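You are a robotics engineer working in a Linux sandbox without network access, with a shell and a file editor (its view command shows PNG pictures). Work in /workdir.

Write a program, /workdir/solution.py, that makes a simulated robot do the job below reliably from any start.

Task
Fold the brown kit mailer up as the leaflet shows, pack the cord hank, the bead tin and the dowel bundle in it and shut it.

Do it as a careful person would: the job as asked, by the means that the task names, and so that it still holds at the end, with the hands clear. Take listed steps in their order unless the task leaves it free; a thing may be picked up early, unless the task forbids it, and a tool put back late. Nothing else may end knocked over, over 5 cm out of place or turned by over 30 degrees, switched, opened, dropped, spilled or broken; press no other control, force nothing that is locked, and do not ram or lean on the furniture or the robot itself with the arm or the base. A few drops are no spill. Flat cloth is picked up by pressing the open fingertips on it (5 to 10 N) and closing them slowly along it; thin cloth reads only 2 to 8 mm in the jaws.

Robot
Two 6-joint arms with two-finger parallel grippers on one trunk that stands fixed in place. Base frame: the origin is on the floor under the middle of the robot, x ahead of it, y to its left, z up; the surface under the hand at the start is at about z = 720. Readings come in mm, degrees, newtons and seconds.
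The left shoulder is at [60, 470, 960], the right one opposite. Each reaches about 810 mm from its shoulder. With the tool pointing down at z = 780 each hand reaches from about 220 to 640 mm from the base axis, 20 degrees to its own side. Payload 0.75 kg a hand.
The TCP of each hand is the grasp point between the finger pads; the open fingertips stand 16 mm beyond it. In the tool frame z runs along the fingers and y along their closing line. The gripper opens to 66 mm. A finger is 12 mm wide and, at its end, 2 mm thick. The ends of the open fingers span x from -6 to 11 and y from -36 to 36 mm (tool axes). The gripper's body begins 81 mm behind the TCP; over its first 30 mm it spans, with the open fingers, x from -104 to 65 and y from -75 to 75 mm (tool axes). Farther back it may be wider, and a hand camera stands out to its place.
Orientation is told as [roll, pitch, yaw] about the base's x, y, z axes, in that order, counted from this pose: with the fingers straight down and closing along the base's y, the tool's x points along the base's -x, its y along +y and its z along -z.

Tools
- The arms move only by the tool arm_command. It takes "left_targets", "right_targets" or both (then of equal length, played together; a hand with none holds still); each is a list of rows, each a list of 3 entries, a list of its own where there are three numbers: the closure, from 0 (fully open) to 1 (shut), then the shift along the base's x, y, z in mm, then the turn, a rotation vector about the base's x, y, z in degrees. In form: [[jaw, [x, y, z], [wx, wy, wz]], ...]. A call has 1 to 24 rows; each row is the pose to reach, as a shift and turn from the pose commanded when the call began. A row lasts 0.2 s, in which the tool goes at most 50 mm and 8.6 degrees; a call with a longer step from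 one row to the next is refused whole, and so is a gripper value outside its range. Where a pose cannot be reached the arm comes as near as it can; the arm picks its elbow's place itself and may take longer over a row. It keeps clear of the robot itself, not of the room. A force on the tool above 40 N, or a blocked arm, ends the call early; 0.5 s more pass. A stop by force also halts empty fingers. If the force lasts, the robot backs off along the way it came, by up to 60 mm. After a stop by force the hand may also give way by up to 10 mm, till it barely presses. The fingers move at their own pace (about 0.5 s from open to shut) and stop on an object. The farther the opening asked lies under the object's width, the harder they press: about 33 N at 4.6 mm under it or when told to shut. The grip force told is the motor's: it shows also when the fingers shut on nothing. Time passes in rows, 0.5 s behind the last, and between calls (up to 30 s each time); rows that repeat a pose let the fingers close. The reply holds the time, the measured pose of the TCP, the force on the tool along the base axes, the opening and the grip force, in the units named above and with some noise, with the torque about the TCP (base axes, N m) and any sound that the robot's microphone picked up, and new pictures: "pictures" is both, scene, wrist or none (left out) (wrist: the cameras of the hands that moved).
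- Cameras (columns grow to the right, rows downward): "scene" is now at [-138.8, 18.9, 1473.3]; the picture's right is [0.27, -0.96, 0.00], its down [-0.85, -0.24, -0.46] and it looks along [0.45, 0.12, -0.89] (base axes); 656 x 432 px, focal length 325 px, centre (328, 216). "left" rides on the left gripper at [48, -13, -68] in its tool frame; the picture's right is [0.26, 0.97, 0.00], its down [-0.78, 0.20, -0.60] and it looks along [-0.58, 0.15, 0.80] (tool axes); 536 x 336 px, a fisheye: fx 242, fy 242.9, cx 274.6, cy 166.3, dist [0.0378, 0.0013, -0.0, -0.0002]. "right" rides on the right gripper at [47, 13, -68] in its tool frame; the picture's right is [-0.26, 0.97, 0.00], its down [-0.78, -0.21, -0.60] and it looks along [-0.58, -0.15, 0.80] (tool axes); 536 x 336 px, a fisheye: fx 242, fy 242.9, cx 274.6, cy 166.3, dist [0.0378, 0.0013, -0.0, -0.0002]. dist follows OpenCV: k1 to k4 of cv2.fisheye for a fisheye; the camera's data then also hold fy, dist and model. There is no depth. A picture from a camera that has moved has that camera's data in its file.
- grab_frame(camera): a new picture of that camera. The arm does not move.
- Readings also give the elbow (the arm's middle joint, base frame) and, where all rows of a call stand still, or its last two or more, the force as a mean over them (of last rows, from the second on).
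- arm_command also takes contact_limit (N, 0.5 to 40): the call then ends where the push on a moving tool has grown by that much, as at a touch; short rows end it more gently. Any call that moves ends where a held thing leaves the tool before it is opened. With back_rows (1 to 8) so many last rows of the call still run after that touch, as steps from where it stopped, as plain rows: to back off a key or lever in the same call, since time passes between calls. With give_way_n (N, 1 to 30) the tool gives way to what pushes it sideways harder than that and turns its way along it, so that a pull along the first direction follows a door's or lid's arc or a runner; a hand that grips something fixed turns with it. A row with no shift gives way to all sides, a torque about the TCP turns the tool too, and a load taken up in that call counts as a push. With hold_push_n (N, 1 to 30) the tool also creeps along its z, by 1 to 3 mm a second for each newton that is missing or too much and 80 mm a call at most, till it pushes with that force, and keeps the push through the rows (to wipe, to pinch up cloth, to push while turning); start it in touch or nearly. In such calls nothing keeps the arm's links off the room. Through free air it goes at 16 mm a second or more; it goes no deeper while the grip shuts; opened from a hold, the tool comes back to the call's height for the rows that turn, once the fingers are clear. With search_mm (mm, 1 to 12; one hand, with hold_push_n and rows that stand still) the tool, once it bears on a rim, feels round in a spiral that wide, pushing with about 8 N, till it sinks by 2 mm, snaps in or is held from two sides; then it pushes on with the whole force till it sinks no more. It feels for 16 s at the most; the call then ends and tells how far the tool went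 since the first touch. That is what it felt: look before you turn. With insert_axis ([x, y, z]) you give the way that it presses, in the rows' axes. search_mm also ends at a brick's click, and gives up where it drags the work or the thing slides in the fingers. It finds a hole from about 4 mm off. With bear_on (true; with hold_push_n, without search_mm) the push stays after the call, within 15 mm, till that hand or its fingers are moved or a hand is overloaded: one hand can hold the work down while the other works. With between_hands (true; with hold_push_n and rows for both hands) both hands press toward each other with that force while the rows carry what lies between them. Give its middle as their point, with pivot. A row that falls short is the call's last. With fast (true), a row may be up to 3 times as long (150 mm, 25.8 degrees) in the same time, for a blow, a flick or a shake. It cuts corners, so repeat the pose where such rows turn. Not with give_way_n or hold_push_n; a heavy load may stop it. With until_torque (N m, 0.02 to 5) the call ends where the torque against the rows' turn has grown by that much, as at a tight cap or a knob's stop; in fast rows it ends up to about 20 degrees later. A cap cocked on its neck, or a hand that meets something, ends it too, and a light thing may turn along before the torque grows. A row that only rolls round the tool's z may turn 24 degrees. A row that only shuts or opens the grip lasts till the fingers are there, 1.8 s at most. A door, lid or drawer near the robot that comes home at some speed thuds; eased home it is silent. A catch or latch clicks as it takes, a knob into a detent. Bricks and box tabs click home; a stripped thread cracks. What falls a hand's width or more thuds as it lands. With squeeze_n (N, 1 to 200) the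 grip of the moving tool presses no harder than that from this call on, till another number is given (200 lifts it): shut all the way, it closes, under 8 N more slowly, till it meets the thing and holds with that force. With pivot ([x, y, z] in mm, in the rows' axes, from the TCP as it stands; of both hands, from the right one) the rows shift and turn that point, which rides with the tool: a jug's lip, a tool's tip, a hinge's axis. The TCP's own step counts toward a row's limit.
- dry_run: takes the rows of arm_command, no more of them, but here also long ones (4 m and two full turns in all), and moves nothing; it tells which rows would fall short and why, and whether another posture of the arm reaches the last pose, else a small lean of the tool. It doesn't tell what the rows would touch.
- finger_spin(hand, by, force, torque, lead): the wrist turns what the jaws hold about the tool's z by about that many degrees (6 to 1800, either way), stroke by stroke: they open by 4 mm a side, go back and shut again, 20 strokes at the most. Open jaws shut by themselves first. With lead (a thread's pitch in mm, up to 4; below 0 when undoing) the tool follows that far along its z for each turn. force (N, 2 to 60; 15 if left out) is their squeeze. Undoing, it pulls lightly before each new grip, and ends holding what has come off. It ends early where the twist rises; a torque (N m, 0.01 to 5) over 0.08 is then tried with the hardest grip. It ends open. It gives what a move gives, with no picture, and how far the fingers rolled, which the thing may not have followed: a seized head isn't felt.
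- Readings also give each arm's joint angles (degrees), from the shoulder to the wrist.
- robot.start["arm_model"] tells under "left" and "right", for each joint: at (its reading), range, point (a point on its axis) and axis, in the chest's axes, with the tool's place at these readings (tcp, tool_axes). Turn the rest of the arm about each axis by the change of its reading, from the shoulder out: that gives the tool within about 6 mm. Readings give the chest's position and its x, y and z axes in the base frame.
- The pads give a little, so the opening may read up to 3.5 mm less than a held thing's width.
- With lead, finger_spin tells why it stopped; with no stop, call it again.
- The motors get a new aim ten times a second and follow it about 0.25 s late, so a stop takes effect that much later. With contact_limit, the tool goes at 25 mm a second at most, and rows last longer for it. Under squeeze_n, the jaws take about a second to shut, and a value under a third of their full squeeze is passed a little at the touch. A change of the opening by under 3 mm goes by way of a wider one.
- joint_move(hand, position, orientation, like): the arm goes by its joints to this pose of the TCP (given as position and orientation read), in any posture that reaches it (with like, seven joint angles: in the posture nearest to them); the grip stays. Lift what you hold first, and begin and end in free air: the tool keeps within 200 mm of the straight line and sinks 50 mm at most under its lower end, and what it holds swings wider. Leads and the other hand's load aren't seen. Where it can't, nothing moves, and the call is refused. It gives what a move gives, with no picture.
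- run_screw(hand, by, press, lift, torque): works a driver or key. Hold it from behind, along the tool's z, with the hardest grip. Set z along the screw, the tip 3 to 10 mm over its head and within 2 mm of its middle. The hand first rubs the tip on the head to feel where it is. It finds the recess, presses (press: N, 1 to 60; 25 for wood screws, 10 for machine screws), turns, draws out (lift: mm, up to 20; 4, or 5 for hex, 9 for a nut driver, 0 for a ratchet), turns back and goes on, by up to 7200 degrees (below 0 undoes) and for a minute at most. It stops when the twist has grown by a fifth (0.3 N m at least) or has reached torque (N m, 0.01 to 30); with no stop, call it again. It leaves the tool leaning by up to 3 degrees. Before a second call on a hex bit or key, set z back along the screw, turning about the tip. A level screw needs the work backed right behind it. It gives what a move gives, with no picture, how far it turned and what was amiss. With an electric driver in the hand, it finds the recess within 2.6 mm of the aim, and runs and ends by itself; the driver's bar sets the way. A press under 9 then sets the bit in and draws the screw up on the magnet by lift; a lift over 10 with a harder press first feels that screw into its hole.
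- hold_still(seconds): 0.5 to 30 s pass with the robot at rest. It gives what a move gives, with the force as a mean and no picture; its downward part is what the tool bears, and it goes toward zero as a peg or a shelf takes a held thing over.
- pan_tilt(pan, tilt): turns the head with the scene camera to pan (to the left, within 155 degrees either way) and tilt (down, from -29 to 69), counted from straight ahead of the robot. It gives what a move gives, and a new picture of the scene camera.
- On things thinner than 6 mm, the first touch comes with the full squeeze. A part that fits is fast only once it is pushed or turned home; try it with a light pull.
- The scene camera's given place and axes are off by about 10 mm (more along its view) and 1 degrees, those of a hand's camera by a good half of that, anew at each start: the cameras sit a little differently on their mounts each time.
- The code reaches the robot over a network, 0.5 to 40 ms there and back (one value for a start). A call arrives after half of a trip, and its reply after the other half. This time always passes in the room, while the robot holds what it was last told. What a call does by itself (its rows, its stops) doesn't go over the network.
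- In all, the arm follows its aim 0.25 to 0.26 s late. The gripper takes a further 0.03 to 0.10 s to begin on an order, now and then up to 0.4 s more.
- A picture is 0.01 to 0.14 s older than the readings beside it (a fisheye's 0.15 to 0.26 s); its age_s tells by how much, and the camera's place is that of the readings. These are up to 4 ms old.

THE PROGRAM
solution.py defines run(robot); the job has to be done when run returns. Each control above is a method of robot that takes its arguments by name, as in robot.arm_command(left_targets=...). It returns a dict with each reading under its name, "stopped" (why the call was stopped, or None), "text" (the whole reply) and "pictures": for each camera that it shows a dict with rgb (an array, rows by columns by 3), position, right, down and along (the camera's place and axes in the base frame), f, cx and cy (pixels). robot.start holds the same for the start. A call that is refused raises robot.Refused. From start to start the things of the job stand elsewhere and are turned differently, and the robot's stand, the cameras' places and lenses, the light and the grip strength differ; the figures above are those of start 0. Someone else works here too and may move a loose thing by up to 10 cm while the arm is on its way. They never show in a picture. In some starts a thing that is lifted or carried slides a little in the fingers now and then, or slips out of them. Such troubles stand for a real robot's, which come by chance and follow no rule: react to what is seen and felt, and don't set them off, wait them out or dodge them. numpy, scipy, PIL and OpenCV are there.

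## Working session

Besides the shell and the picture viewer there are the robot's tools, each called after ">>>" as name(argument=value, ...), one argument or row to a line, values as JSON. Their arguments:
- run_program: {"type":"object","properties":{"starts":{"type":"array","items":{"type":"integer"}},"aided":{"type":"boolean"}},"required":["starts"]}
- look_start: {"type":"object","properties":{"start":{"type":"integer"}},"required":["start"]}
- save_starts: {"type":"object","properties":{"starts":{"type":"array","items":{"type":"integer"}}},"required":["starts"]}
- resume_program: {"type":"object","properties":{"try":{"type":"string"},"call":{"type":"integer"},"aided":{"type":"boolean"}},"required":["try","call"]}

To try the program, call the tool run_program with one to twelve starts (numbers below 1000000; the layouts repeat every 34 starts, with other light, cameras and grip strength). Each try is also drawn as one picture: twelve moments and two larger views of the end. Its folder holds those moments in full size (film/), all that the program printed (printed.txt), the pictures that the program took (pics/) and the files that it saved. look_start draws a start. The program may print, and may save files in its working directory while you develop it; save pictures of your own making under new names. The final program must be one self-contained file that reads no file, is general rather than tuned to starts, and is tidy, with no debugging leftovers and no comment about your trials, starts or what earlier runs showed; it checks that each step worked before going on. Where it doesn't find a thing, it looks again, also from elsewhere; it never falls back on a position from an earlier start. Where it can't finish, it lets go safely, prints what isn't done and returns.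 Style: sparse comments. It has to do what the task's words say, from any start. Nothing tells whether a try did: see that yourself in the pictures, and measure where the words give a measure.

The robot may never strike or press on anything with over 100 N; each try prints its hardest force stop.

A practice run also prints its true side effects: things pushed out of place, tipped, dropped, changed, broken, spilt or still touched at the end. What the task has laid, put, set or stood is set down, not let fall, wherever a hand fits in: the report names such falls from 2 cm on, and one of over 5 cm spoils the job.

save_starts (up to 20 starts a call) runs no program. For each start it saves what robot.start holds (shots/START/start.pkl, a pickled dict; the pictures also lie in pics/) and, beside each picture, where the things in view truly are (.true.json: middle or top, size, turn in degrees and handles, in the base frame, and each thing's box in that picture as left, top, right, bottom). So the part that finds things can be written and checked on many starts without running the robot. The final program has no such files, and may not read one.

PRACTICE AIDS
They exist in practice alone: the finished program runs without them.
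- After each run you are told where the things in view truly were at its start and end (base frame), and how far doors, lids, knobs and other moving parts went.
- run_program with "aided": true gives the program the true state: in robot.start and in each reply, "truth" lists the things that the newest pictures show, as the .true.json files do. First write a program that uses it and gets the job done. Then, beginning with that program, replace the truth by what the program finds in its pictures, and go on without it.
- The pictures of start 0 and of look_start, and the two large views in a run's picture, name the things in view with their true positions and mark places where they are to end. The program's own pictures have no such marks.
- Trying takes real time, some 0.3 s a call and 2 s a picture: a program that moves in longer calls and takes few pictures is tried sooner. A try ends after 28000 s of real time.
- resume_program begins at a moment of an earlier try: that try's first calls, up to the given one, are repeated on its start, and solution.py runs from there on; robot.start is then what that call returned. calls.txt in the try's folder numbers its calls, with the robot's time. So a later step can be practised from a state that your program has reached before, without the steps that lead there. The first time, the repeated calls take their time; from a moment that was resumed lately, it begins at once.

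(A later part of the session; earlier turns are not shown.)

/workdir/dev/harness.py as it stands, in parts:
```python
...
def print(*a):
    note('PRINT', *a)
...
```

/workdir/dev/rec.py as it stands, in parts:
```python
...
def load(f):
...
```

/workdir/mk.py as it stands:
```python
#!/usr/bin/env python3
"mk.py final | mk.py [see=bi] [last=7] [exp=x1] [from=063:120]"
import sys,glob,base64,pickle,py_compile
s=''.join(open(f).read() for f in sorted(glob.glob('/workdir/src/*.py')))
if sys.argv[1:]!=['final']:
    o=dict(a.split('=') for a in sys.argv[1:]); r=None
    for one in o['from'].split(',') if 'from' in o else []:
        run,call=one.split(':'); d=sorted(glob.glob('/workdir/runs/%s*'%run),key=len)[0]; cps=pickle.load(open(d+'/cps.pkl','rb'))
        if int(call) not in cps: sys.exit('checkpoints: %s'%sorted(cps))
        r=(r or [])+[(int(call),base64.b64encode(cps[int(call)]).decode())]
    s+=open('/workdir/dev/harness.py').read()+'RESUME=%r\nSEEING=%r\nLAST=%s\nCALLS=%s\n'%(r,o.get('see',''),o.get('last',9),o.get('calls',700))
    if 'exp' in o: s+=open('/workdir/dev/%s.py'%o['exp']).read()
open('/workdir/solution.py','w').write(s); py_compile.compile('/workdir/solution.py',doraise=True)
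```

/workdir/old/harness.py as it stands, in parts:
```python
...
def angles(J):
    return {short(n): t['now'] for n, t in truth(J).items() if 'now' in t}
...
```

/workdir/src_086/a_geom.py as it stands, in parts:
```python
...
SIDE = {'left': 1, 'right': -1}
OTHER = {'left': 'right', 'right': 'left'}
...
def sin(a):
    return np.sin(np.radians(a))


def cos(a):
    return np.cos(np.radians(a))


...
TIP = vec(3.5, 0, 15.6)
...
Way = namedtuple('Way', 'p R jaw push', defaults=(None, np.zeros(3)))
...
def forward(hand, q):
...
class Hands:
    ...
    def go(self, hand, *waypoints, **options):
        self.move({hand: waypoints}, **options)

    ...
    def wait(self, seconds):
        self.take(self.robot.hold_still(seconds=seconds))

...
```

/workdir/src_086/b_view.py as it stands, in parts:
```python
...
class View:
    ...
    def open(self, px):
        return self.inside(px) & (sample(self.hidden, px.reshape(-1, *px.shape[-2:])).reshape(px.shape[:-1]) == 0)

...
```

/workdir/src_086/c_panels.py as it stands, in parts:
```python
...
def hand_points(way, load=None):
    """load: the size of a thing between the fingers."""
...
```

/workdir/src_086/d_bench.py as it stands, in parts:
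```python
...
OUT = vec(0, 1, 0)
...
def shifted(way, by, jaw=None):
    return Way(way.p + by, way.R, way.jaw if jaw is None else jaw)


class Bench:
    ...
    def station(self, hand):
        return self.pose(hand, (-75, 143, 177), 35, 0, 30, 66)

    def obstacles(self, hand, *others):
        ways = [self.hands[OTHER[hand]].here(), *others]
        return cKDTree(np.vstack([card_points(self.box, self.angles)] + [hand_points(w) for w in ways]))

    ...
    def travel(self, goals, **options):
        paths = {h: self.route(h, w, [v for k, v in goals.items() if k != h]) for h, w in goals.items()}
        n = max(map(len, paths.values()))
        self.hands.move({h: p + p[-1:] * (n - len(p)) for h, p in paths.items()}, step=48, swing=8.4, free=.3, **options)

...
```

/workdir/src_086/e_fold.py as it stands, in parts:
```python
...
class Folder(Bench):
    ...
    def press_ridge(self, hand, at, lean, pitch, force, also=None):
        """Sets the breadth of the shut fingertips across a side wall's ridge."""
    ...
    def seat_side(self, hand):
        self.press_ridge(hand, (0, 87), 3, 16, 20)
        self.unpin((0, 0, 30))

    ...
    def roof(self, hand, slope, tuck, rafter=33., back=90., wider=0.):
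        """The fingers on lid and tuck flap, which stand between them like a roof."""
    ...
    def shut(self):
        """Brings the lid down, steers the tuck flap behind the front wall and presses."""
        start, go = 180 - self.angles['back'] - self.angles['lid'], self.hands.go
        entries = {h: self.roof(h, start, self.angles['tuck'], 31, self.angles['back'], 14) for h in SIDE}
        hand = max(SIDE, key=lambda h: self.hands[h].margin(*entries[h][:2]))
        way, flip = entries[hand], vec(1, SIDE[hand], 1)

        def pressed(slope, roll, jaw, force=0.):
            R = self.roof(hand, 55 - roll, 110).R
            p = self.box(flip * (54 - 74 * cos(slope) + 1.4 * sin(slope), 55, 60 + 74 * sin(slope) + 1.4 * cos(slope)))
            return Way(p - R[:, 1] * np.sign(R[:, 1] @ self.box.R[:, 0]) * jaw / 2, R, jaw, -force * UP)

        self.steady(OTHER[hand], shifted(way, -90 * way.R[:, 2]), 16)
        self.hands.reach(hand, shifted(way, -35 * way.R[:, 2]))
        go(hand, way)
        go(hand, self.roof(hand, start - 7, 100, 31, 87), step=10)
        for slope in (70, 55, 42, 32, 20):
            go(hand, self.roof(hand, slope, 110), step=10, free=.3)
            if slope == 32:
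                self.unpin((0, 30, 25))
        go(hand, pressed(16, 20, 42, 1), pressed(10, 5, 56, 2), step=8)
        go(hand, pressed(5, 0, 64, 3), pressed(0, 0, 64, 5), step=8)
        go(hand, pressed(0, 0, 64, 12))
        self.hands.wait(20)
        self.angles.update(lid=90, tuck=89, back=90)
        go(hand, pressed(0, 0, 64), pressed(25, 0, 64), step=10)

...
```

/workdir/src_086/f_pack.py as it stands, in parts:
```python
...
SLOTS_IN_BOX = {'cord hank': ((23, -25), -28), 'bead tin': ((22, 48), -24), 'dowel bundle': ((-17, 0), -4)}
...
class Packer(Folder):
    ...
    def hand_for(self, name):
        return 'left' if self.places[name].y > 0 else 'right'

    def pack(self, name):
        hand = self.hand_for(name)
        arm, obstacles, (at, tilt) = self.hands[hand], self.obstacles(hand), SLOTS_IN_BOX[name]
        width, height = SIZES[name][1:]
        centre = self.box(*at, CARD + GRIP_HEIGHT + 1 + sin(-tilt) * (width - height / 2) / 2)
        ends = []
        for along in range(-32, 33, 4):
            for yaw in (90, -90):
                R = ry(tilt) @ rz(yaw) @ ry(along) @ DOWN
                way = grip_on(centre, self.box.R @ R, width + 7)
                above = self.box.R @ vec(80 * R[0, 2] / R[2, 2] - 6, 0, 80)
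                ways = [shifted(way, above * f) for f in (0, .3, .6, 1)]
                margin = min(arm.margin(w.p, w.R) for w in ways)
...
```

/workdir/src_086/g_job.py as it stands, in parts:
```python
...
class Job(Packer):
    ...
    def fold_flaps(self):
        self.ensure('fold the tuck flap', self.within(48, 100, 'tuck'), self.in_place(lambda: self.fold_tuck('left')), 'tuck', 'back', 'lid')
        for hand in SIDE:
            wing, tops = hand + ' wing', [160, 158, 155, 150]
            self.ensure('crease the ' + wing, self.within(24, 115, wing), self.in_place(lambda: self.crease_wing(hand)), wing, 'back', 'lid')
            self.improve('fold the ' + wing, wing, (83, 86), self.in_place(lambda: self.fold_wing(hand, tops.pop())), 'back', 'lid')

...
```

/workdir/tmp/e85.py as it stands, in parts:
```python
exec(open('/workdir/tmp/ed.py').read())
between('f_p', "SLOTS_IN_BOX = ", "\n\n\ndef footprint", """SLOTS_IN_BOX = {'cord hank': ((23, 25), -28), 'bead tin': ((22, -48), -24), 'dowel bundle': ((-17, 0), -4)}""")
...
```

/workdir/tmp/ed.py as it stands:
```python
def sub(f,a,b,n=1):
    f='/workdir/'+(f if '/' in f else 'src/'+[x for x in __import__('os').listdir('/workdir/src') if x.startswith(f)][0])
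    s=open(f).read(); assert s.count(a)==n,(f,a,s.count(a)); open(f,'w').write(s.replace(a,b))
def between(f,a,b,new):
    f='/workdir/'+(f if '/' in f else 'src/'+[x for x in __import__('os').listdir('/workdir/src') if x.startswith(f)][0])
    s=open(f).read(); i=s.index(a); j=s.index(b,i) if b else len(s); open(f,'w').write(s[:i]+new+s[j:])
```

```bash
cd /workdir && grep -n "def hand_points" -B32 -A22 src/c_panels.py; cat dev/dry.py | head -70
```

```text
32-
33-def folded(angles):
34-    """name -> shift and turn that take a panel from the flat blank to its place."""
35-    places = {None: (np.zeros(3), np.eye(3))}
36-    for name, (parent, at, axis, _) in PANELS.items():
37-        p, R = places[parent]
38-        bend = turn(axis * angles.get(name, 0.))
39-        places[name] = p + R @ (at - bend @ at), R @ bend
40-    del places[None]
41-    return places
42-
43-
44-# ---------------------------------------------------------------- room for the hands
45-
46-def block(low, high, spacing=9.):
47-    """Points that fill the space between two sections (z, x from, x to, y from, y to)."""
48-    points = []
49-    for z, x0, x1, y0, y1 in np.linspace(low, high, int(abs(high[0] - low[0]) / spacing) + 2):
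50-        xs, ys = (np.linspace(a, b, int(abs(b - a) / spacing) + 2) for a, b in ((x0, x1), (y0, y1)))
51-        points += [(x, y, z) for x in xs for y in ys]
52-    return np.array(points)
53-
54-
55-SIZES = {'bead tin': (44, 44, 20), 'cord hank': (84, 41, 20), 'dowel bundle': (110, 25, 17)}
56-FINGER = [(15.6, -1.2, 8.3, -.4, 1.1), (-30, -17, 19, 3.6, 17.3), (-55, -24, 31, 4, 26), (-81, -24, 25, 4, 28)]
57-FINGER_POINTS = np.vstack([block(a, b) for a, b in zip(FINGER, FINGER[1:])])
58-BODY_POINTS = np.vstack([block((-81, -30, 22, -75, 75), (-111, -30, 22, -75, 75), 12),
59-                         block((-95, -104, 0, -26, 26), (-142, -104, 0, -26, 26), 12),
60-                         block((-64, 40, 66, -30, 30), (-95, 20, 66, -30, 30), 12),
61-                         block((-111, -36, 36, -36, 36), (-235, -36, 36, -36, 36), 20)])
62-
63-
64:def hand_points(way, load=None):
65-    """load: the size of a thing between the fingers."""
66-    finger = FINGER_POINTS + (0, (load[1] if load else way.jaw) / 2, 0)
67-    points = [finger, finger * (1, -1, 1), BODY_POINTS]
68-    if load:
69-        section = -load[0] / 2, load[0] / 2, -load[1] / 2, load[1] / 2
70-        points.append(TIP + block((-16, *section), (5, *section)))
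71-    return way.p + (np.vstack(points) - TIP) @ way.R.T
72-
73-
74-def card_points(box, angles):
75-    points = []
76-    for name, (p, R) in folded(angles).items():
77-        (x0, y0, z), (x1, y1, _) = PANELS[name][3].min(0), PANELS[name][3].max(0)
78-        points.append(p + np.unique(block((z, x0, x1, y0, y1), (z, x0, x1, y0, y1), 7), axis=0) @ R.T)
79-    return box(np.vstack(points))
# offline pass over layouts: ideal arms, no contact; reports reach problems and clearances
import sys,pickle,glob,json,time,traceback
exec(''.join(open(f).read() for f in sorted(glob.glob('/workdir/src/*.py'))))
np.set_printoptions(precision=1,suppress=True,linewidth=200)
class Fake:
    Refused=KeyError
    def __init__(s,st): s.start=st; s.r=dict(st); s.clock=0; s.n=0; s.out=[]; s.stuck={}
    def arm_command(s,**kw):
        J=s.J; f=sys._getframe(1); names=[]
        while f: names.append(f.f_code.co_name); loc=f.f_locals if f.f_code.co_name in('take','put') else locals().get('loc'); f=f.f_back
        for h in SIDE:
            a=J.hands[h]; p,R=forward(h,a.aim); s.r[h+'_position']=p; s.r[h+'_orientation']=Rotation.from_matrix(R@DOWN).as_euler('xyz',degrees=True)
            if h+'_targets' in kw:
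                g=66*(1-kw[h+'_targets'][-1][0]); n=len(kw[h+'_targets'])
                if g<.5: g=SIZES[loc['name']][1] if loc else 8.4 if 'latch' in names or 'steady' in names else 2.8
                s.r[h+'_finger_gap']=g
        s.clock+=.5+.2*n; s.n+=1; who=[x for x in names if x not in('send','move','go','reach','lift','travel','views','hold')][0]
        P=[hand_points(J.hands[h].here()) for h in SIDE]; d=cKDTree(P[0]).query(P[1],distance_upper_bound=40)[0].min()
        if d<18: s.out.append('%s hands %.0f'%(who,d))
        for h,p in zip(SIDE,P):
            d=np.hypot(np.maximum(p[:,0]-168,0),np.maximum(p[:,2]-880,0)).min()
            if d<8: s.out.append('%s %s deck %.0f'%(who,h,d))
        return dict(s.r,stopped=None,text='heard: click, click' if 'latch' in names and s.r['left_finger_gap']==8.4 or s.r['right_finger_gap']==8.4 else '',pictures={h:None for h in SIDE})
    def hold_still(s,seconds): s.clock+=seconds; return dict(s.r,stopped=None,text='')
class Dry(Job):
    def views(s,goals): s.travel(goals); return []
    def look_down(s): return None
    def fit(s,views,changed): return s.box,s.angles
    def locate(s,name,views): pass
    def route(s,hand,goal,others):
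        path=Job.route(s,hand,goal,others); ob=s.obstacles(hand,*others); load=SIZES.get(s.hands.carrying) if s.hands[hand].jaw<1 else None
        r=[s.room([w],ob,15,load) for w in [s.hands[hand].here()]+path]
        if min(r)<min(7,r[0]-1.5,r[-1]-1.5): s.robot.out.append('route %s %s %.0f (%.0f %.0f)'%(sys._getframe(3).f_code.co_name,hand,min(r),r[0],r[-1]))
        return path
    def pry(s,hand,x,crease,length,top,force):
        s.hands.go(hand,s.pry_start(hand,x,crease+length),*[s.pose(hand,(x,crease+length*cos(a),length*sin(a)),6,jaw=56,finger=OUT) for a in (0,top)])
    def withdraw(s): raise RuntimeError(traceback.format_exc()[-700:])
    def park(s,name,busy):
        was=s.places[name].values(); Job.park(s,name,busy); s.robot.out.append('park %s %s>%s'%(name[:4],np.int32(was),np.int32(s.places[name].values())))
    def put(s,hand,name,way,above):
        Job.put(s,hand,name,way,above)
        if VERB: print('   put',name,s.box.local(way.p),s.box.R.T@way.R[:,2],s.box.R.T@way.R[:,0])
VERB='-v' in sys.argv
for k in [int(a) for a in sys.argv[1:] if a.isdigit()] or range(34):
    st=pickle.load(open(f'/workdir/shots/{k}/start.pkl','rb')); T={}
    for f in glob.glob(f'/workdir/shots/{k}/pics/*.true.json'):
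        d=json.load(open(f))
        for t in (d if isinstance(d,list) else d.get('things',d)): T[t['name']]=t
    r=Fake(st); J=r.J=Dry(r); m=T['brown kit mailer']; J.box=Frame(*m['centre'][:2],m['yaw']+90); t0=time.time()
    J.places={n:Frame(*T[n]['centre'][:2],T[n]['yaw']) for n in SIZES}
    J.clutter=np.array([(327,600,TABLE)]+[(*t['centre'][:2],TABLE) for n,t in T.items() if 'peg' in n])
    J.far=max(580,J.box(np.c_[OUTLINE,OUTLINE[:,0]*0])[:,0].max(),max(footprint(n,p)[:,0].max() for n,p in J.places.items()))
    J.calibrate=lambda:(J.press_card(J.box),J.leave_card(),[])[2]; J.survey=lambda:None; J.observe=lambda *a:(J.views({h:J.station(h) for h in SIDE}),J.angles.update(J.fixed))[0]
    try:
        J.hands.move({h:[Way(vec(330,330*SIDE[h],950),DOWN,66)] for h in SIDE})
        for what,step in Job.STEPS: step(J)
    except Exception as e: r.out.append('FAIL %s: %s'%(what,e if isinstance(e,(RuntimeError,Trouble)) else traceback.format_exc()[-600:]))
    print(k,'%d calls %.0f s cpu %.0f:'%(r.n,r.clock,time.time()-t0),'; '.join(dict.fromkeys(r.out)),flush=True)
```

View /workdir/runs/086_start212/film.png

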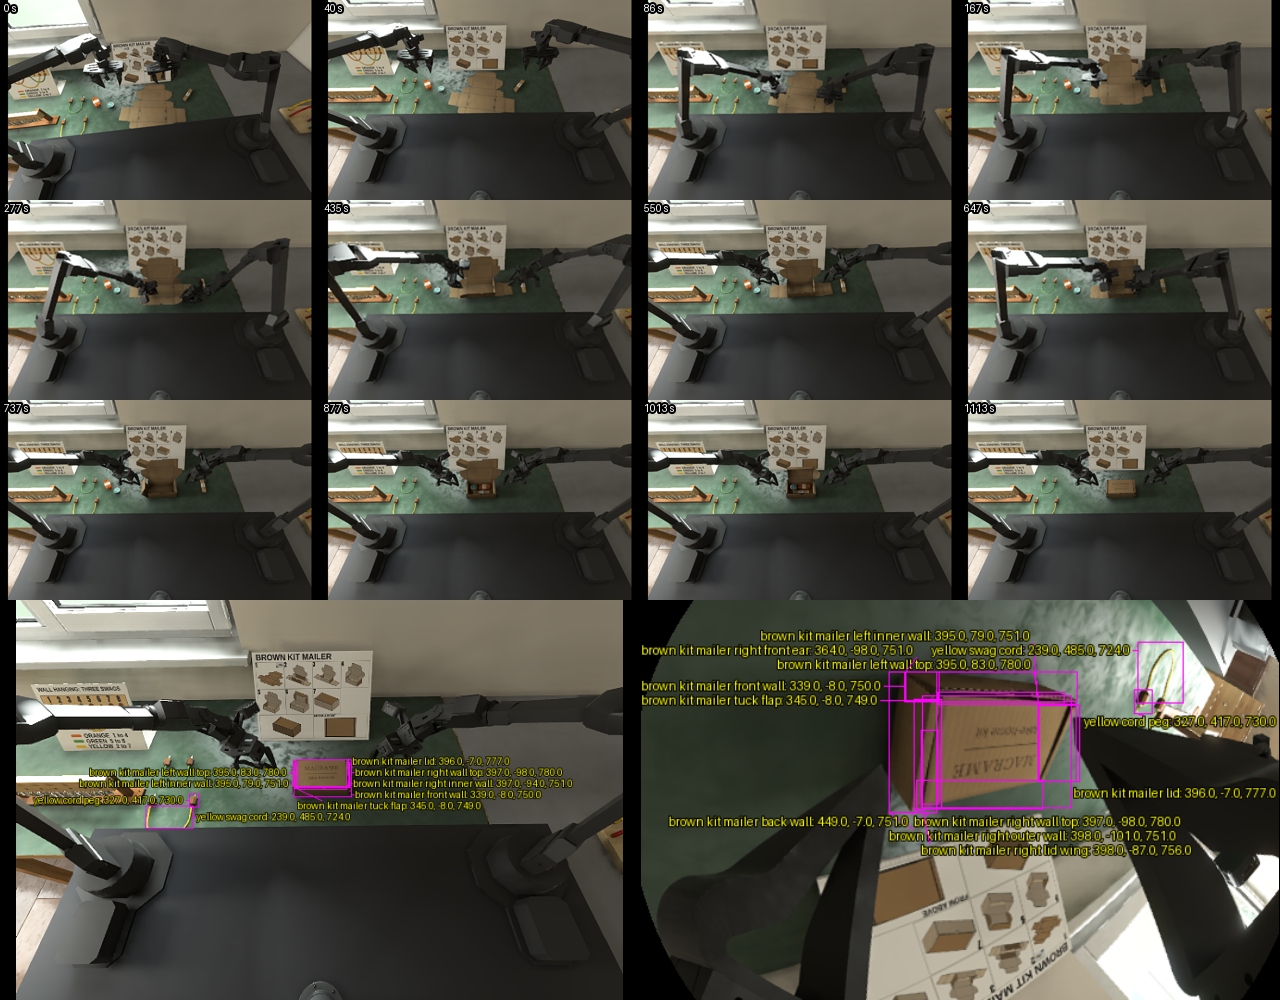

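```bash
cd /workdir && cat > dev/near.py <<'E'
# hand-to-hand distance at call ends, and idle hands that were shifted
import sys,pickle,glob
exec(''.join(open(f).read() for f in sorted(glob.glob('/workdir/src/*.py'))))
np.set_printoptions(precision=1,suppress=True,linewidth=200)
from collections import defaultdict
worst=defaultdict(list)
for run in sys.argv[1:]:
  for d in sorted(glob.glob('/workdir/runs/%s_*'%run)):
    try: L=pickle.load(open(d+'/log.pkl','rb')); cps=pickle.load(open(d+'/cps.pkl','rb'))
    except Exception: continue
    import zlib
    st=pickle.loads(zlib.decompress(cps[min(cps)])); off={h:st['arms'][h]['offset'] for h in SIDE}
    last=None; out=[]
    for e in L:
        if not e['joints'] or not e['tips']: continue
        P={}; T={}
        for h in SIDE:
            p,R=forward(h,e['joints'][h]['q']+off[h]); T[h]=p+R@TIP; P[h]=hand_points(Way(T[h],R,e['tips'][h][3]))
        dist=cKDTree(P['left']).query(P['right'],distance_upper_bound=40)[0].min()
        who=[w.split(':')[0] for w in e['where'] if not w.startswith(('reach','views','lift:','travel','hold','pin_base','unpin'))][0]
        if dist<25: worst[who].append((int(dist),d[-12:].split('t')[-1],e['n']))
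        if last and e['k']=='arm_command' and not any(e['ex']):
            for h in SIDE:
                j=e['joints'][h]
                if not j['moved'] and not j['push'].any() and np.linalg.norm(T[h]-last[h])>3.5: out.append('%d %s %s %s d%.0f'%(e['n'],who,h[0],T[h]-last[h],min(dist,99)))
        last=T
    print(d[14:],'; '.join(out))
for k,v in worst.items(): print(k,len(v),sorted(v)[:8])
E
python3 dev/near.py 084 086
```

```text
084_start34 
084_start35 
084_start38 
084_start41 
084_start45 425 put r [-1.7  2.4  3. ] d9
084_start47 
084_start48 
084_start49 
084_start57 341 put r [-4.3  3.1  1.2] d10
084_start64 
084_start66 75 withdraw r [1.4 0.8 5.1] d99; 373 put r [-1.9  3.   2.3] d15
086_start190 
086_start201 
086_start203 
086_start206 
086_start207 
086_start209 
086_start210 
086_start212 335 put r [-3.7  3.6  0.9] d13
086_start214 
086_start216 
086_start43 
086_start66 380 put r [ 2.6 -3.1 -0.4] d10; 382 put r [-2.8  2.5 -0. ] d99; 384 put r [-3.2  4.   2.9] d17
roll_over 73 [(11, '49', 313), (11, '64', 246), (12, '203', 340), (12, '207', 230), (12, '207', 231), (12, '38', 258), (12, '47', 257), (12, '57', 248)]
put 84 [(7, '207', 350), (7, '216', 351), (7, '41', 357), (8, '209', 367), (8, '212', 332), (8, '34', 342), (8, '45', 425), (9, '209', 363)]
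square_walls 18 [(22, '45', 201), (23, '38', 215), (23, '66', 244), (23, '66', 247), (24, '190', 219), (24, '207', 188), (24, '209', 194), (24, '209', 195)]
latch 1 [(24, '45', 283)]
observe 1 [(17, '212', 336)]
```

```bash
cd /workdir && cat > tmp/near2.py <<'E'
import sys,pickle,glob,zlib
exec(''.join(open(f).read() for f in sorted(glob.glob('/workdir/src/*.py'))))
np.set_printoptions(precision=1,suppress=True,linewidth=200)
for d,ns in (('084_start49',range(309,317)),('086_start207',range(226,234)),('086_start203',range(336,343))):
    d='runs/'+d
    L=pickle.load(open(d+'/log.pkl','rb')); cps=pickle.load(open(d+'/cps.pkl','rb'))
    st=pickle.loads(zlib.decompress(cps[min(cps)])); off={h:st['arms'][h]['offset'] for h in SIDE}
    for e in L:
        if e['n'] not in ns: continue
        P={}; W={}
        for h in SIDE:
            p,R=forward(h,e['joints'][h]['q']+off[h]); W[h]=p,R; P[h]=hand_points(Way(p+R@TIP,R,e['tips'][h][3]))
        dist,i=cKDTree(P['left']).query(P['right']); k=dist.argmin()
        print(e['n'],e['where'][:2],'%.0f'%dist[k],'L',(P['left'][i[k]]-W['left'][0])@W['left'][1],'R',(P['right'][k]-W['right'][0])@W['right'][1],[ (h[0],e['tips'][h][0],e['tips'][h][2]) for h in SIDE])
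E
python3 tmp/near2.py | sed 's/array//g'
```

```text
309 ['hold:1011', 'pin_base:1353'] 137 L [  8.3 -31.1  15.6] R [  1.2 -75.  -81. ] [('l', ([ -5.1, 164. ,  74.8]), ([-1.8,  0.2,  3.8])), ('r', ([ -0.8, -37.7,   9.9]), ([-6.4, -5.9,  3.5]))]
310 ['hold:1012', 'pin_base:1353'] 136 L [  8.3 -31.1  15.6] R [  1.2 -75.  -81. ] [('l', ([ -5.2, 164. ,  74.7]), ([-1. ,  0.9,  3.2])), ('r', ([ -0.3, -36.6,   3.1]), ([ 6. ,  5.8, 23.9]))]
311 ['reach:261', 'roll_over:1429'] 102 L [  8.3 -31.1  15.6] R [  1.2 -75.  -81. ] [('l', ([ -4.1, 123.9,  52.4]), ([-4.7,  4.1,  5.8])), ('r', ([ -0.3, -36.6,   3.1]), ([ 5.2,  4.2, 23.5]))]
312 ['roll_over:1430', 'roll_side:1469'] 54 L [  8.3 -31.3  15.6] R [  1.2 -75.  -81. ] [('l', ([-4.7, 80.4, 72.8]), ([-6.5, 10.2,  6.3])), ('r', ([ -0.4, -36.7,   3. ]), ([ 4.5,  4.5, 23.8]))]
313 ['roll_over:1432', 'roll_side:1469'] 12 L [ 22. -75. -81.] R [ -30.  -75. -101.] [('l', ([-2.6, 74.2, 32.8]), ([-0.8,  4.7,  4.9])), ('r', ([ -0.4, -36.7,   3.1]), ([ 3.5,  4.5, 23.7]))]
314 ['lift:1050', 'unpin:1046'] 44 L [ -30.  -75. -111.] R [ -9.2 -75.  -81. ] [('l', ([-8.1, 72. , 31.1]), ([-1.9,  4.1,  4.7])), ('r', ([  1. , -60.3,  87.9]), ([ 8.2,  8. , -5.8]))]
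315 ['roll_over:1435', 'roll_side:1469'] 43 L [ -18.   -36.  -164.1] R [-30. -75. -81.] [('l', ([-7.3, 74.7, 27.5]), ([-4.5,  8.9,  4.3])), ('r', ([  0.8, -60.5,  88.1]), ([ 7.1,  7.8, -4.9]))]
316 ['latch:1452', 'roll_over:1437'] 43 L [ -30.  -75. -111.] R [ -9.2 -75.  -81. ] [('l', ([-6.5, 84.8, 30.5]), ([  6.5, -10.5,  -6. ])), ('r', ([  0.7, -60.7,  88.3]), ([ 7.1,  6.4, -4.8]))]
226 ['hold:1018', 'pin_base:1360'] 139 L [ 11.6  75.  -81. ] R [ 8.3 31.1 15.6] [('l', ([-1.8, 38.8,  9.1]), ([-5.2,  5.2,  4.2])), ('r', ([  -2. , -163.7,   76.8]), ([-4.9, -1.7,  3.7]))]
227 ['hold:1019', 'pin_base:1360'] 137 L [  1.2  75.  -81. ] R [ 8.3 31.1 15.6] [('l', ([ 0. , 37.6,  2.5]), ([ 3.8, -3.3, 25.6])), ('r', ([  -1.9, -163.6,   76.8]), ([-4.5, -1.4,  3.3]))]
228 ['reach:265', 'roll_over:1436'] 104 L [  1.2  75.  -81. ] R [ 8.3 31.2 15.6] [('l', ([ 0. , 37.5,  2.6]), ([ 3.2, -4.8, 23.8])), ('r', ([  -4.1, -124.6,   52. ]), ([-6.5, -4.5,  5.9]))]
229 ['roll_over:1437', 'roll_side:1476'] 54 L [  1.2  75.  -81. ] R [ 8.3 31.2 15.6] [('l', ([ 0. , 37.6,  2.6]), ([ 2.9, -4.1, 25.1])), ('r', ([ -5.9, -79.3,  72.5]), ([-8.1, -9.2,  6.3]))]
230 ['roll_over:1439', 'roll_side:1476'] 13 L [ -30.   75. -101.] R [ 22.  75. -81.] [('l', ([ 0.1, 37.9,  2.5]), ([ 2.7, -2.3, 25.8])), ('r', ([ -6.5, -73.5,  28.2]), ([-1.2, -2.2,  6.1]))]
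231 ['lift:1057', 'unpin:1053'] 12 L [ -30.   75. -101.] R [ 22.  75. -81.] [('l', ([-0.3, 37. ,  2.5]), ([ 1.7, -0.8,  4.2])), ('r', ([ -6.8, -74.2,  27.8]), ([-2. , -1.7,  1. ]))]
232 ['lift:1057', 'unpin:1053'] 46 L [ -9.2  75.  -81. ] R [ -30.   75. -111.] [('l', ([ 1.2, 61.1, 86.2]), ([ 5.5, -7.5, -6.3])), ('r', ([ -8.7, -70.5,  28. ]), ([3.1, 4.6, 0.8]))]
233 ['roll_over:1442', 'roll_side:1476'] 42 L [-19.6  75.  -81. ] R [ -30.   75. -111.] [('l', ([ 1.1, 61.3, 86.4]), ([ 7. , -8.2, -5. ])), ('r', ([ -7.6, -74.8,  27.4]), ([-5.1, -8.1,  4.5]))]
336 ['hold:1019', 'pin_base:1360'] 139 L [  8.3 -31.1  15.6] R [ 11.6 -75.  -81. ] [('l', ([ -2.7, 164.2,  75.3]), ([-3.9,  2. ,  5.5])), ('r', ([ -0.7, -37.7,   2.5]), ([ 4. ,  4.4, 26. ]))]
337 ['reach:265', 'roll_over:1436'] 105 L [  8.3 -31.3  15.6] R [  1.2 -75.  -81. ] [('l', ([ -4.5, 124.3,  51.7]), ([-5.2,  4.9,  5.1])), ('r', ([ -0.7, -37.7,   2.5]), ([ 4.6,  5.9, 25.9]))]
338 ['roll_over:1437', 'roll_side:1476'] 59 L [  8.3 -31.3  15.6] R [ 11.6 -75.  -81. ] [('l', ([-4.9, 82.2, 71.6]), ([-9.4, 14.1,  8.5])), ('r', ([ -0.6, -37.9,   2.5]), ([ 4.2,  5. , 25.3]))]
339 ['roll_over:1439', 'roll_side:1476'] 20 L [ 22. -75. -81.] R [-30. -75. -91.] [('l', ([ 3.4, 79.7, 31.2]), ([2.2, 4.4, 5.7])), ('r', ([ -0.7, -37.8,   2.5]), ([ 2.5,  2.3, 26.3]))]
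340 ['lift:1057', 'unpin:1053'] 13 L [ 11.6 -75.  -81. ] R [-30. -75. -81.] [('l', ([-6.5, 72.7, 30.4]), ([-1.3,  0.1, -0.2])), ('r', ([ -1.2, -40.9,  20.7]), ([-6.1, -7.4,  3.2]))]
341 ['lift:1057', 'unpin:1053'] 46 L [ -30.  -75. -111.] R [ -9.2 -75.  -81. ] [('l', ([-6.9, 72.9, 30. ]), ([-2.5,  4.5,  5.3])), ('r', ([  2.6, -58.5,  87.2]), ([ 7.9,  8.6, -4.4]))]
342 ['roll_over:1442', 'roll_side:1476'] 44 L [ -36.   -36.  -146.4] R [-19.6 -75.  -81. ] [('l', ([-7.2, 75.1, 26.5]), ([-4.3,  6.7,  4.1])), ('r', ([  2.3, -59.1,  87.5]), ([ 8. ,  9.3, -4. ]))]
```

```bash
cd /workdir && python3 - <<'E'
exec(open('/workdir/tmp/ed.py').read())
sub('g_j','[160, 158, 155, 150]','[160, 158, 154, 147]')
sub('e_f','''        self.press_ridge(hand, (0, 87), 3, 16, 20)
''','''        self.press_ridge(hand, (0, 87), 3, 16, 26)
        self.hands.wait(10)
''')
sub('e_f','''        def pressed(slope, roll, jaw, force=0.):
            R = self.roof(hand, 55 - roll, 110).R
            p = self.box(flip * (54 - 74 * cos(slope) + 1.4 * sin(slope), 55, 60 + 74 * sin(slope) + 1.4 * cos(slope)))''',
'''        def pressed(slope, roll, jaw, force=0., r=74.):
            R = self.roof(hand, 55 - roll, 110).R
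            p = self.box(flip * (54 - r * cos(slope) + 1.4 * sin(slope), 55, 60 + r * sin(slope) + 1.4 * cos(slope)))''')
sub('e_f','''        go(hand, pressed(0, 0, 64, 12))
        self.hands.wait(20)
        self.angles.update(lid=90, tuck=89, back=90)
        go(hand, pressed(0, 0, 64), pressed(25, 0, 64), step=10)''','''        go(hand, pressed(0, 0, 64, 12), pressed(0, 0, 64, 12, 78))
        self.hands.wait(20)
        self.angles.update(lid=90, tuck=89, back=90)
        go(hand, pressed(0, 0, 64, 0, 78), pressed(25, 0, 64), step=10)''')
sub('f_p','''        hand = self.hand_for(name)
        arm, obstacles, (at, tilt) = self.hands[hand], self.obstacles(hand), SLOTS_IN_BOX[name]
''','''        hand = self.hand_for(name)
        self.travel({OTHER[hand]: shifted(self.station(OTHER[hand]), -110 * SIDE[hand] * OUT)})
        arm, obstacles, (at, tilt) = self.hands[hand], self.obstacles(hand), SLOTS_IN_BOX[name]
''')
E
python3 dev/dry.py 0 1 3 8 12 17 22 32 & python3 dev/dry.py 5 9 11 20 23 30 31 33; wait
```

```text
5 340 calls 927 s cpu 8: park dowe [ 461 -281  -86]>[ 460 -290    0]; roll_over hands 15
0 352 calls 939 s cpu 9: park dowe [ 355 -247    6]>[ 360 -290    0]; park cord [363 245 143]>[360 320   0]; roll_over hands 15
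9 344 calls 938 s cpu 8: park dowe [ 532 -147  -83]>[ 540 -270   45]; roll_over hands 15
1 331 calls 924 s cpu 7: roll_over hands 15
11 341 calls 935 s cpu 8: park dowe [ 408 -199  103]>[ 410 -290    0]; roll_over hands 15
3 340 calls 925 s cpu 8: park dowe [ 378 -204 -136]>[ 380 -290    0]; roll_over hands 15
8 354 calls 950 s cpu 9: park dowe [ 435 -277  140]>[ 440 -310    0]; park bead [410 267  68]>[390 300   0]; roll_over hands 15
20 367 calls 970 s cpu 10: park dowe [ 436 -321  153]>[ 440 -320    0]; park cord [315 170 141]>[320 310   0]; park bead [495  84 176]>[530 230   0]; roll_over hands 15
12 344 calls 941 s cpu 8: park dowe [ 554 -204  -41]>[ 550 -270   45]; roll_over hands 15
23 353 calls 949 s cpu 9: park dowe [ 438 -190  140]>[ 440 -290    0]; park bead [ 433  296 -180]>[430 320   0]; roll_over hands 15
17 351 calls 935 s cpu 8: park dowe [ 396 -259   68]>[ 400 -290    0]; park bead [332 283 139]>[330 310   0]; roll_over hands 15
30 345 calls 953 s cpu 8: park dowe [ 479 -193  166]>[ 520 -280   45]; roll_over hands 15
22 355 calls 951 s cpu 9: park dowe [ 486 -170   23]>[ 520 -280   45]; park cord [516 271 108]>[530 270  90]; roll_over hands 15
31 357 calls 974 s cpu 9: park dowe [ 538 -269  158]>[ 540 -270   45]; park cord [410 279  98]>[390 320   0]; roll_over hands 15
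32 352 calls 942 s cpu 8: park cord [ 580  199 -103]>[530 230  90]; park bead [309 169  80]>[310 290   0]; roll_over hands 15
33 340 calls 929 s cpu 8: park dowe [ 434 -171  -32]>[ 430 -290    0]; roll_over hands 15
```

```bash
cd /workdir && ./mk.py
```

```text
(no output)
```

>>> run_program(
  starts=[322,323,324,325,327,328,330,331,332,333,334,335],
  aided=true,
)

```text
start 322: the program ran to its end; ended at 1180 s after 471 calls; force stops 0; side effects: none; picture: runs/087_start322/film.png
truly, at the start (base frame, mm): brown kit mailer middle [279.0, -84.0, 721.0], turned -107.0 degrees; cord hank middle [479.0, 55.0, 730.0], turned -109.0 degrees; brown kit mailer inside top [283.0, -85.0, 723.0], turned -107.0 degrees; bead tin middle [431.0, 168.0, 730.0], turned 2.0 degrees; dowel bundle middle [482.0, -342.0, 728.0], turned -110.0 degrees; brown kit mailer left inner wall middle [335.0, 94.0, 721.0], turned to 0.0 degrees (shut 90.0, open 0.0); brown kit mailer left wall top middle [326.0, 64.0, 721.0], turned to 0.0 degrees (shut 90.0, open 0.0); brown kit mailer left outer wall middle [316.0, 33.0, 721.0], turned to -0.0 degrees (shut 90.0, open 0.0); brown kit mailer left back ear middle [391.0, 0.0, 721.0], turned to 0.0 degrees (shut 90.0, open 0.0); brown kit mailer left front ear middle [235.0, 49.0, 721.0], turned to -0.0 degrees (shut 90.0, open 0.0); brown kit mailer right lid wing middle [406.0, -232.0, 721.0], turned to 0.0 degrees (shut 90.0, open 0.0); brown kit mailer right back ear middle [324.0, -217.0, 721.0], turned to 0.0 degrees (shut 90.0, open 0.0); brown kit mailer left lid wing middle [468.0, -35.0, 721.0], turned to 0.0 degrees (shut 90.0, open 0.0); brown kit mailer lid middle [436.0, -133.0, 721.0],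 turned to -0.0 degrees (shut 90.0, open 0.0); brown kit mailer back wall middle [359.0, -109.0, 721.0], turned to -0.0 degrees (shut 90.0, open 0.0); brown kit mailer front wall middle [201.0, -59.0, 721.0], turned to 0.0 degrees (shut 90.0, open 0.0)
truly, at the end (base frame, mm): brown kit mailer left wall top middle [403.0, 73.0, 779.0], turned to 91.0 degrees (shut 90.0, open 0.0); brown kit mailer right wall top middle [414.0, -107.0, 780.0], turned to 88.9 degrees (shut 90.0, open 0.0); brown kit mailer left front ear middle [370.0, 71.0, 751.0], turned to 89.4 degrees (shut 90.0, open 0.0); brown kit mailer right front ear middle [381.0, -109.0, 751.0], turned to 89.5 degrees (shut 90.0, open 0.0); brown kit mailer left lid wing middle [404.0, 65.0, 756.0], turned to 89.5 degrees (shut 90.0, open 0.0); brown kit mailer left outer wall middle [403.0, 76.0, 751.0], turned to 89.5 degrees (shut 90.0, open 0.0); brown kit mailer left inner wall middle [403.0, 69.0, 751.0], turned to 88.3 degrees (shut 90.0, open 0.0); brown kit mailer right lid wing middle [414.0, -99.0, 756.0], turned to 89.7 degrees (shut 90.0, open 0.0); brown kit mailer right outer wall middle [414.0, -111.0, 751.0], turned to 89.5 degrees (shut 90.0, open 0.0); brown kit mailer right inner wall middle [414.0, -104.0, 751.0], turned to 90.4 degrees (shut 90.0, open 0.0); brown kit mailer lid middle [409.0, -17.0, 777.0], turned to 91.2 degrees (shut 90.0, open 0.0); brown kit mailer front wall middle [352.0, -21.0, 750.0], turned to 84.1 degrees (shut 90.0, open 0.0); brown kit mailer tuck flap middle [357.0, -20.0, 749.0], turned to 88.2 degrees (shut 90.0, open 0.0); brown kit mailer back wall middle [462.0, -14.0, 751.0], turned to 91.3 degrees (shut 90.0, open 0.0); yellow cord peg middle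 [327.0, 317.0, 730.0], turned -90.0 degrees; yellow swag cord middle [239.0, 385.0, 724.0]
truly, parts that move: brown kit mailer left inner wall turns from 90 (shut) to 0 (open) degrees: 0 at the start, 0 to 108.4 on the way, 88.3 at the end; brown kit mailer left wall top turns from 90 (shut) to 0 (open) degrees: 0 at the start, -0.8 to 98.2 on the way, 91 at the end; brown kit mailer left outer wall turns from 90 (shut) to 0 (open) degrees: -0 at the start, -0.7 to 90.5 on the way, 89.5 at the end; brown kit mailer left back ear turns from 90 (shut) to 0 (open) degrees: 0 at the start, -20.9 to 144.7 on the way, 89.4 at the end; brown kit mailer left front ear turns from 90 (shut) to 0 (open) degrees: -0 at the start, -20.9 to 149.5 on the way, 89.4 at the end; brown kit mailer right lid wing turns from 90 (shut) to 0 (open) degrees: 0 at the start, -14.7 to 151.4 on the way, 89.7 at the end; brown kit mailer right back ear turns from 90 (shut) to 0 (open) degrees: 0 at the start, -20.9 to 143.9 on the way, 89.5 at the end; brown kit mailer left lid wing turns from 90 (shut) to 0 (open) degrees: 0 at the start, -1.2 to 151.1 on the way, 89.5 at the end

start 323: the program ran to its end; ended at 1221 s after 514 calls; force stops 0; side effects: none; picture: runs/087_start323/film.png
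truly, at the start (base frame, mm): brown kit mailer middle [271.0, 4.0, 721.0], turned -67.0 degrees; cord hank middle [519.0, 240.0, 730.0], turned 97.0 degrees; brown kit mailer inside top [274.0, 5.0, 723.0], turned -67.0 degrees; bead tin middle [332.0, 283.0, 730.0], turned 139.0 degrees; dowel bundle middle [396.0, -259.0, 728.0], turned 68.0 degrees; brown kit mailer right outer wall middle [319.0, -109.0, 721.0], turned to -0.0 degrees (shut 90.0, open 0.0); brown kit mailer right back ear middle [390.0, -69.0, 721.0], turned to 0.0 degrees (shut 90.0, open 0.0); brown kit mailer right wall top middle [332.0, -139.0, 721.0], turned to 0.0 degrees (shut 90.0, open 0.0); brown kit mailer right inner wall middle [344.0, -168.0, 721.0], turned to 0.0 degrees (shut 90.0, open 0.0); brown kit mailer right front ear middle [240.0, -133.0, 721.0], turned to -0.0 degrees (shut 90.0, open 0.0); brown kit mailer back wall middle [347.0, 36.0, 721.0], turned to -0.0 degrees (shut 90.0, open 0.0); brown kit mailer right lid wing middle [463.0, -26.0, 721.0], turned to 0.0 degrees (shut 90.0, open 0.0); yellow cord peg middle [327.0, 367.0, 730.0], turned -90.0 degrees; brown kit mailer left lid wing middle [382.0, 164.0, 721.0], turned to 0.0 degrees (shut 90.0, open 0.0); brown kit mailer front wall middle [195.0, -29.0, 721.0], turned to 0.0 degrees (shut 90.0, open 0.0); brown kit mailer lid middle [422.0, 68.0, 721.0], turned to -0.0 degrees (shut 90.0, open 0.0)
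truly, at the end (base frame, mm): brown kit mailer left wall top middle [393.0, 93.0, 779.0], turned to 93.2 degrees (shut 90.0, open 0.0); brown kit mailer right wall top middle [395.0, -87.0, 780.0], turned to 89.0 degrees (shut 90.0, open 0.0); brown kit mailer left front ear middle [360.0, 93.0, 751.0], turned to 89.4 degrees (shut 90.0, open 0.0); brown kit mailer right front ear middle [363.0, -88.0, 751.0], turned to 89.4 degrees (shut 90.0, open 0.0); brown kit mailer left outer wall middle [393.0, 97.0, 751.0], turned to 89.5 degrees (shut 90.0, open 0.0); brown kit mailer left lid wing middle [396.0, 83.0, 756.0], turned to 95.2 degrees (shut 90.0, open 0.0); brown kit mailer left inner wall middle [393.0, 89.0, 751.0], turned to 86.1 degrees (shut 90.0, open 0.0); brown kit mailer right outer wall middle [396.0, -91.0, 751.0], turned to 89.5 degrees (shut 90.0, open 0.0); brown kit mailer right lid wing middle [398.0, -78.0, 756.0], turned to 93.2 degrees (shut 90.0, open 0.0); brown kit mailer right inner wall middle [395.0, -83.0, 751.0], turned to 90.3 degrees (shut 90.0, open 0.0); brown kit mailer lid middle [397.0, 3.0, 777.0], turned to 93.4 degrees (shut 90.0, open 0.0); brown kit mailer front wall middle [338.0, 2.0, 750.0], turned to 84.7 degrees (shut 90.0, open 0.0); brown kit mailer tuck flap middle [344.0, 2.0, 749.0], turned to 85.8 degrees (shut 90.0, open 0.0); brown kit mailer back wall middle [449.0, 4.0, 751.0], turned to 89.1 degrees (shut 90.0, open 0.0); yellow cord peg middle [327.0, 367.0, 730.0], turned -90.0 degrees; yellow swag cord middle [239.0, 435.0, 724.0]
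truly, parts that move: brown kit mailer right outer wall turns from 90 (shut) to 0 (open) degrees: -0 at the start, -1.1 to 90.8 on the way, 89.5 at the end; brown kit mailer right back ear turns from 90 (shut) to 0 (open) degrees: 0 at the start, -17.9 to 146.8 on the way, 89.5 at the end; brown kit mailer right wall top turns from 90 (shut) to 0 (open) degrees: 0 at the start, -0.8 to 96.1 on the way, 89 at the end; brown kit mailer right inner wall turns from 90 (shut) to 0 (open) degrees: 0 at the start, 0 to 108 on the way, 90.3 at the end; brown kit mailer right front ear turns from 90 (shut) to 0 (open) degrees: -0 at the start, -11.7 to 150.1 on the way, 89.4 at the end; brown kit mailer back wall turns from 90 (shut) to 0 (open) degrees: -0 at the start, -0.1 to 94.3 on the way, 89.1 at the end; brown kit mailer right lid wing turns from 90 (shut) to 0 (open) degrees: 0 at the start, -19.1 to 157.1 on the way, 93.2 at the end; brown kit mailer left lid wing turns from 90 (shut) to 0 (open) degrees: 0 at the start, -1.3 to 160.4 on the way, 95.2 at the end

start 324: the program ran to its end; ended at 1141 s after 463 calls; force stops 0; side effects: none; picture: runs/087_start324/film.png
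truly, at the start (base frame, mm): brown kit mailer middle [298.0, -60.0, 721.0], turned -74.0 degrees; cord hank middle [483.0, 176.0, 730.0], turned 139.0 degrees; brown kit mailer inside top [302.0, -59.0, 723.0], turned -74.0 degrees; bead tin middle [374.0, 189.0, 730.0], turned -100.0 degrees; dowel bundle middle [495.0, -381.0, 728.0], turned 143.0 degrees; brown kit mailer right back ear middle [408.0, -147.0, 721.0], turned to 0.0 degrees (shut 90.0, open 0.0); brown kit mailer right outer wall middle [332.0, -178.0, 721.0], turned to -0.0 degrees (shut 90.0, open 0.0); brown kit mailer right wall top middle [340.0, -209.0, 721.0], turned to 0.0 degrees (shut 90.0, open 0.0); brown kit mailer right inner wall middle [349.0, -240.0, 721.0], turned to 0.0 degrees (shut 90.0, open 0.0); brown kit mailer right lid wing middle [485.0, -114.0, 721.0], turned to 0.0 degrees (shut 90.0, open 0.0); brown kit mailer back wall middle [378.0, -37.0, 721.0], turned to -0.0 degrees (shut 90.0, open 0.0); brown kit mailer right front ear middle [251.0, -191.0, 721.0], turned to -0.0 degrees (shut 90.0, open 0.0); brown kit mailer left back ear middle [346.0, 72.0, 721.0], turned to 0.0 degrees (shut 90.0, open 0.0); brown kit mailer left inner wall middle [248.0, 120.0, 721.0], turned to 0.0 degrees (shut 90.0, open 0.0); brown kit mailer left wall top middle [256.0, 89.0, 721.0], turned to 0.0 degrees (shut 90.0, open 0.0); brown kit mailer lid middle [457.0, -15.0, 721.0], turned to -0.0 degrees (shut 90.0, open 0.0)
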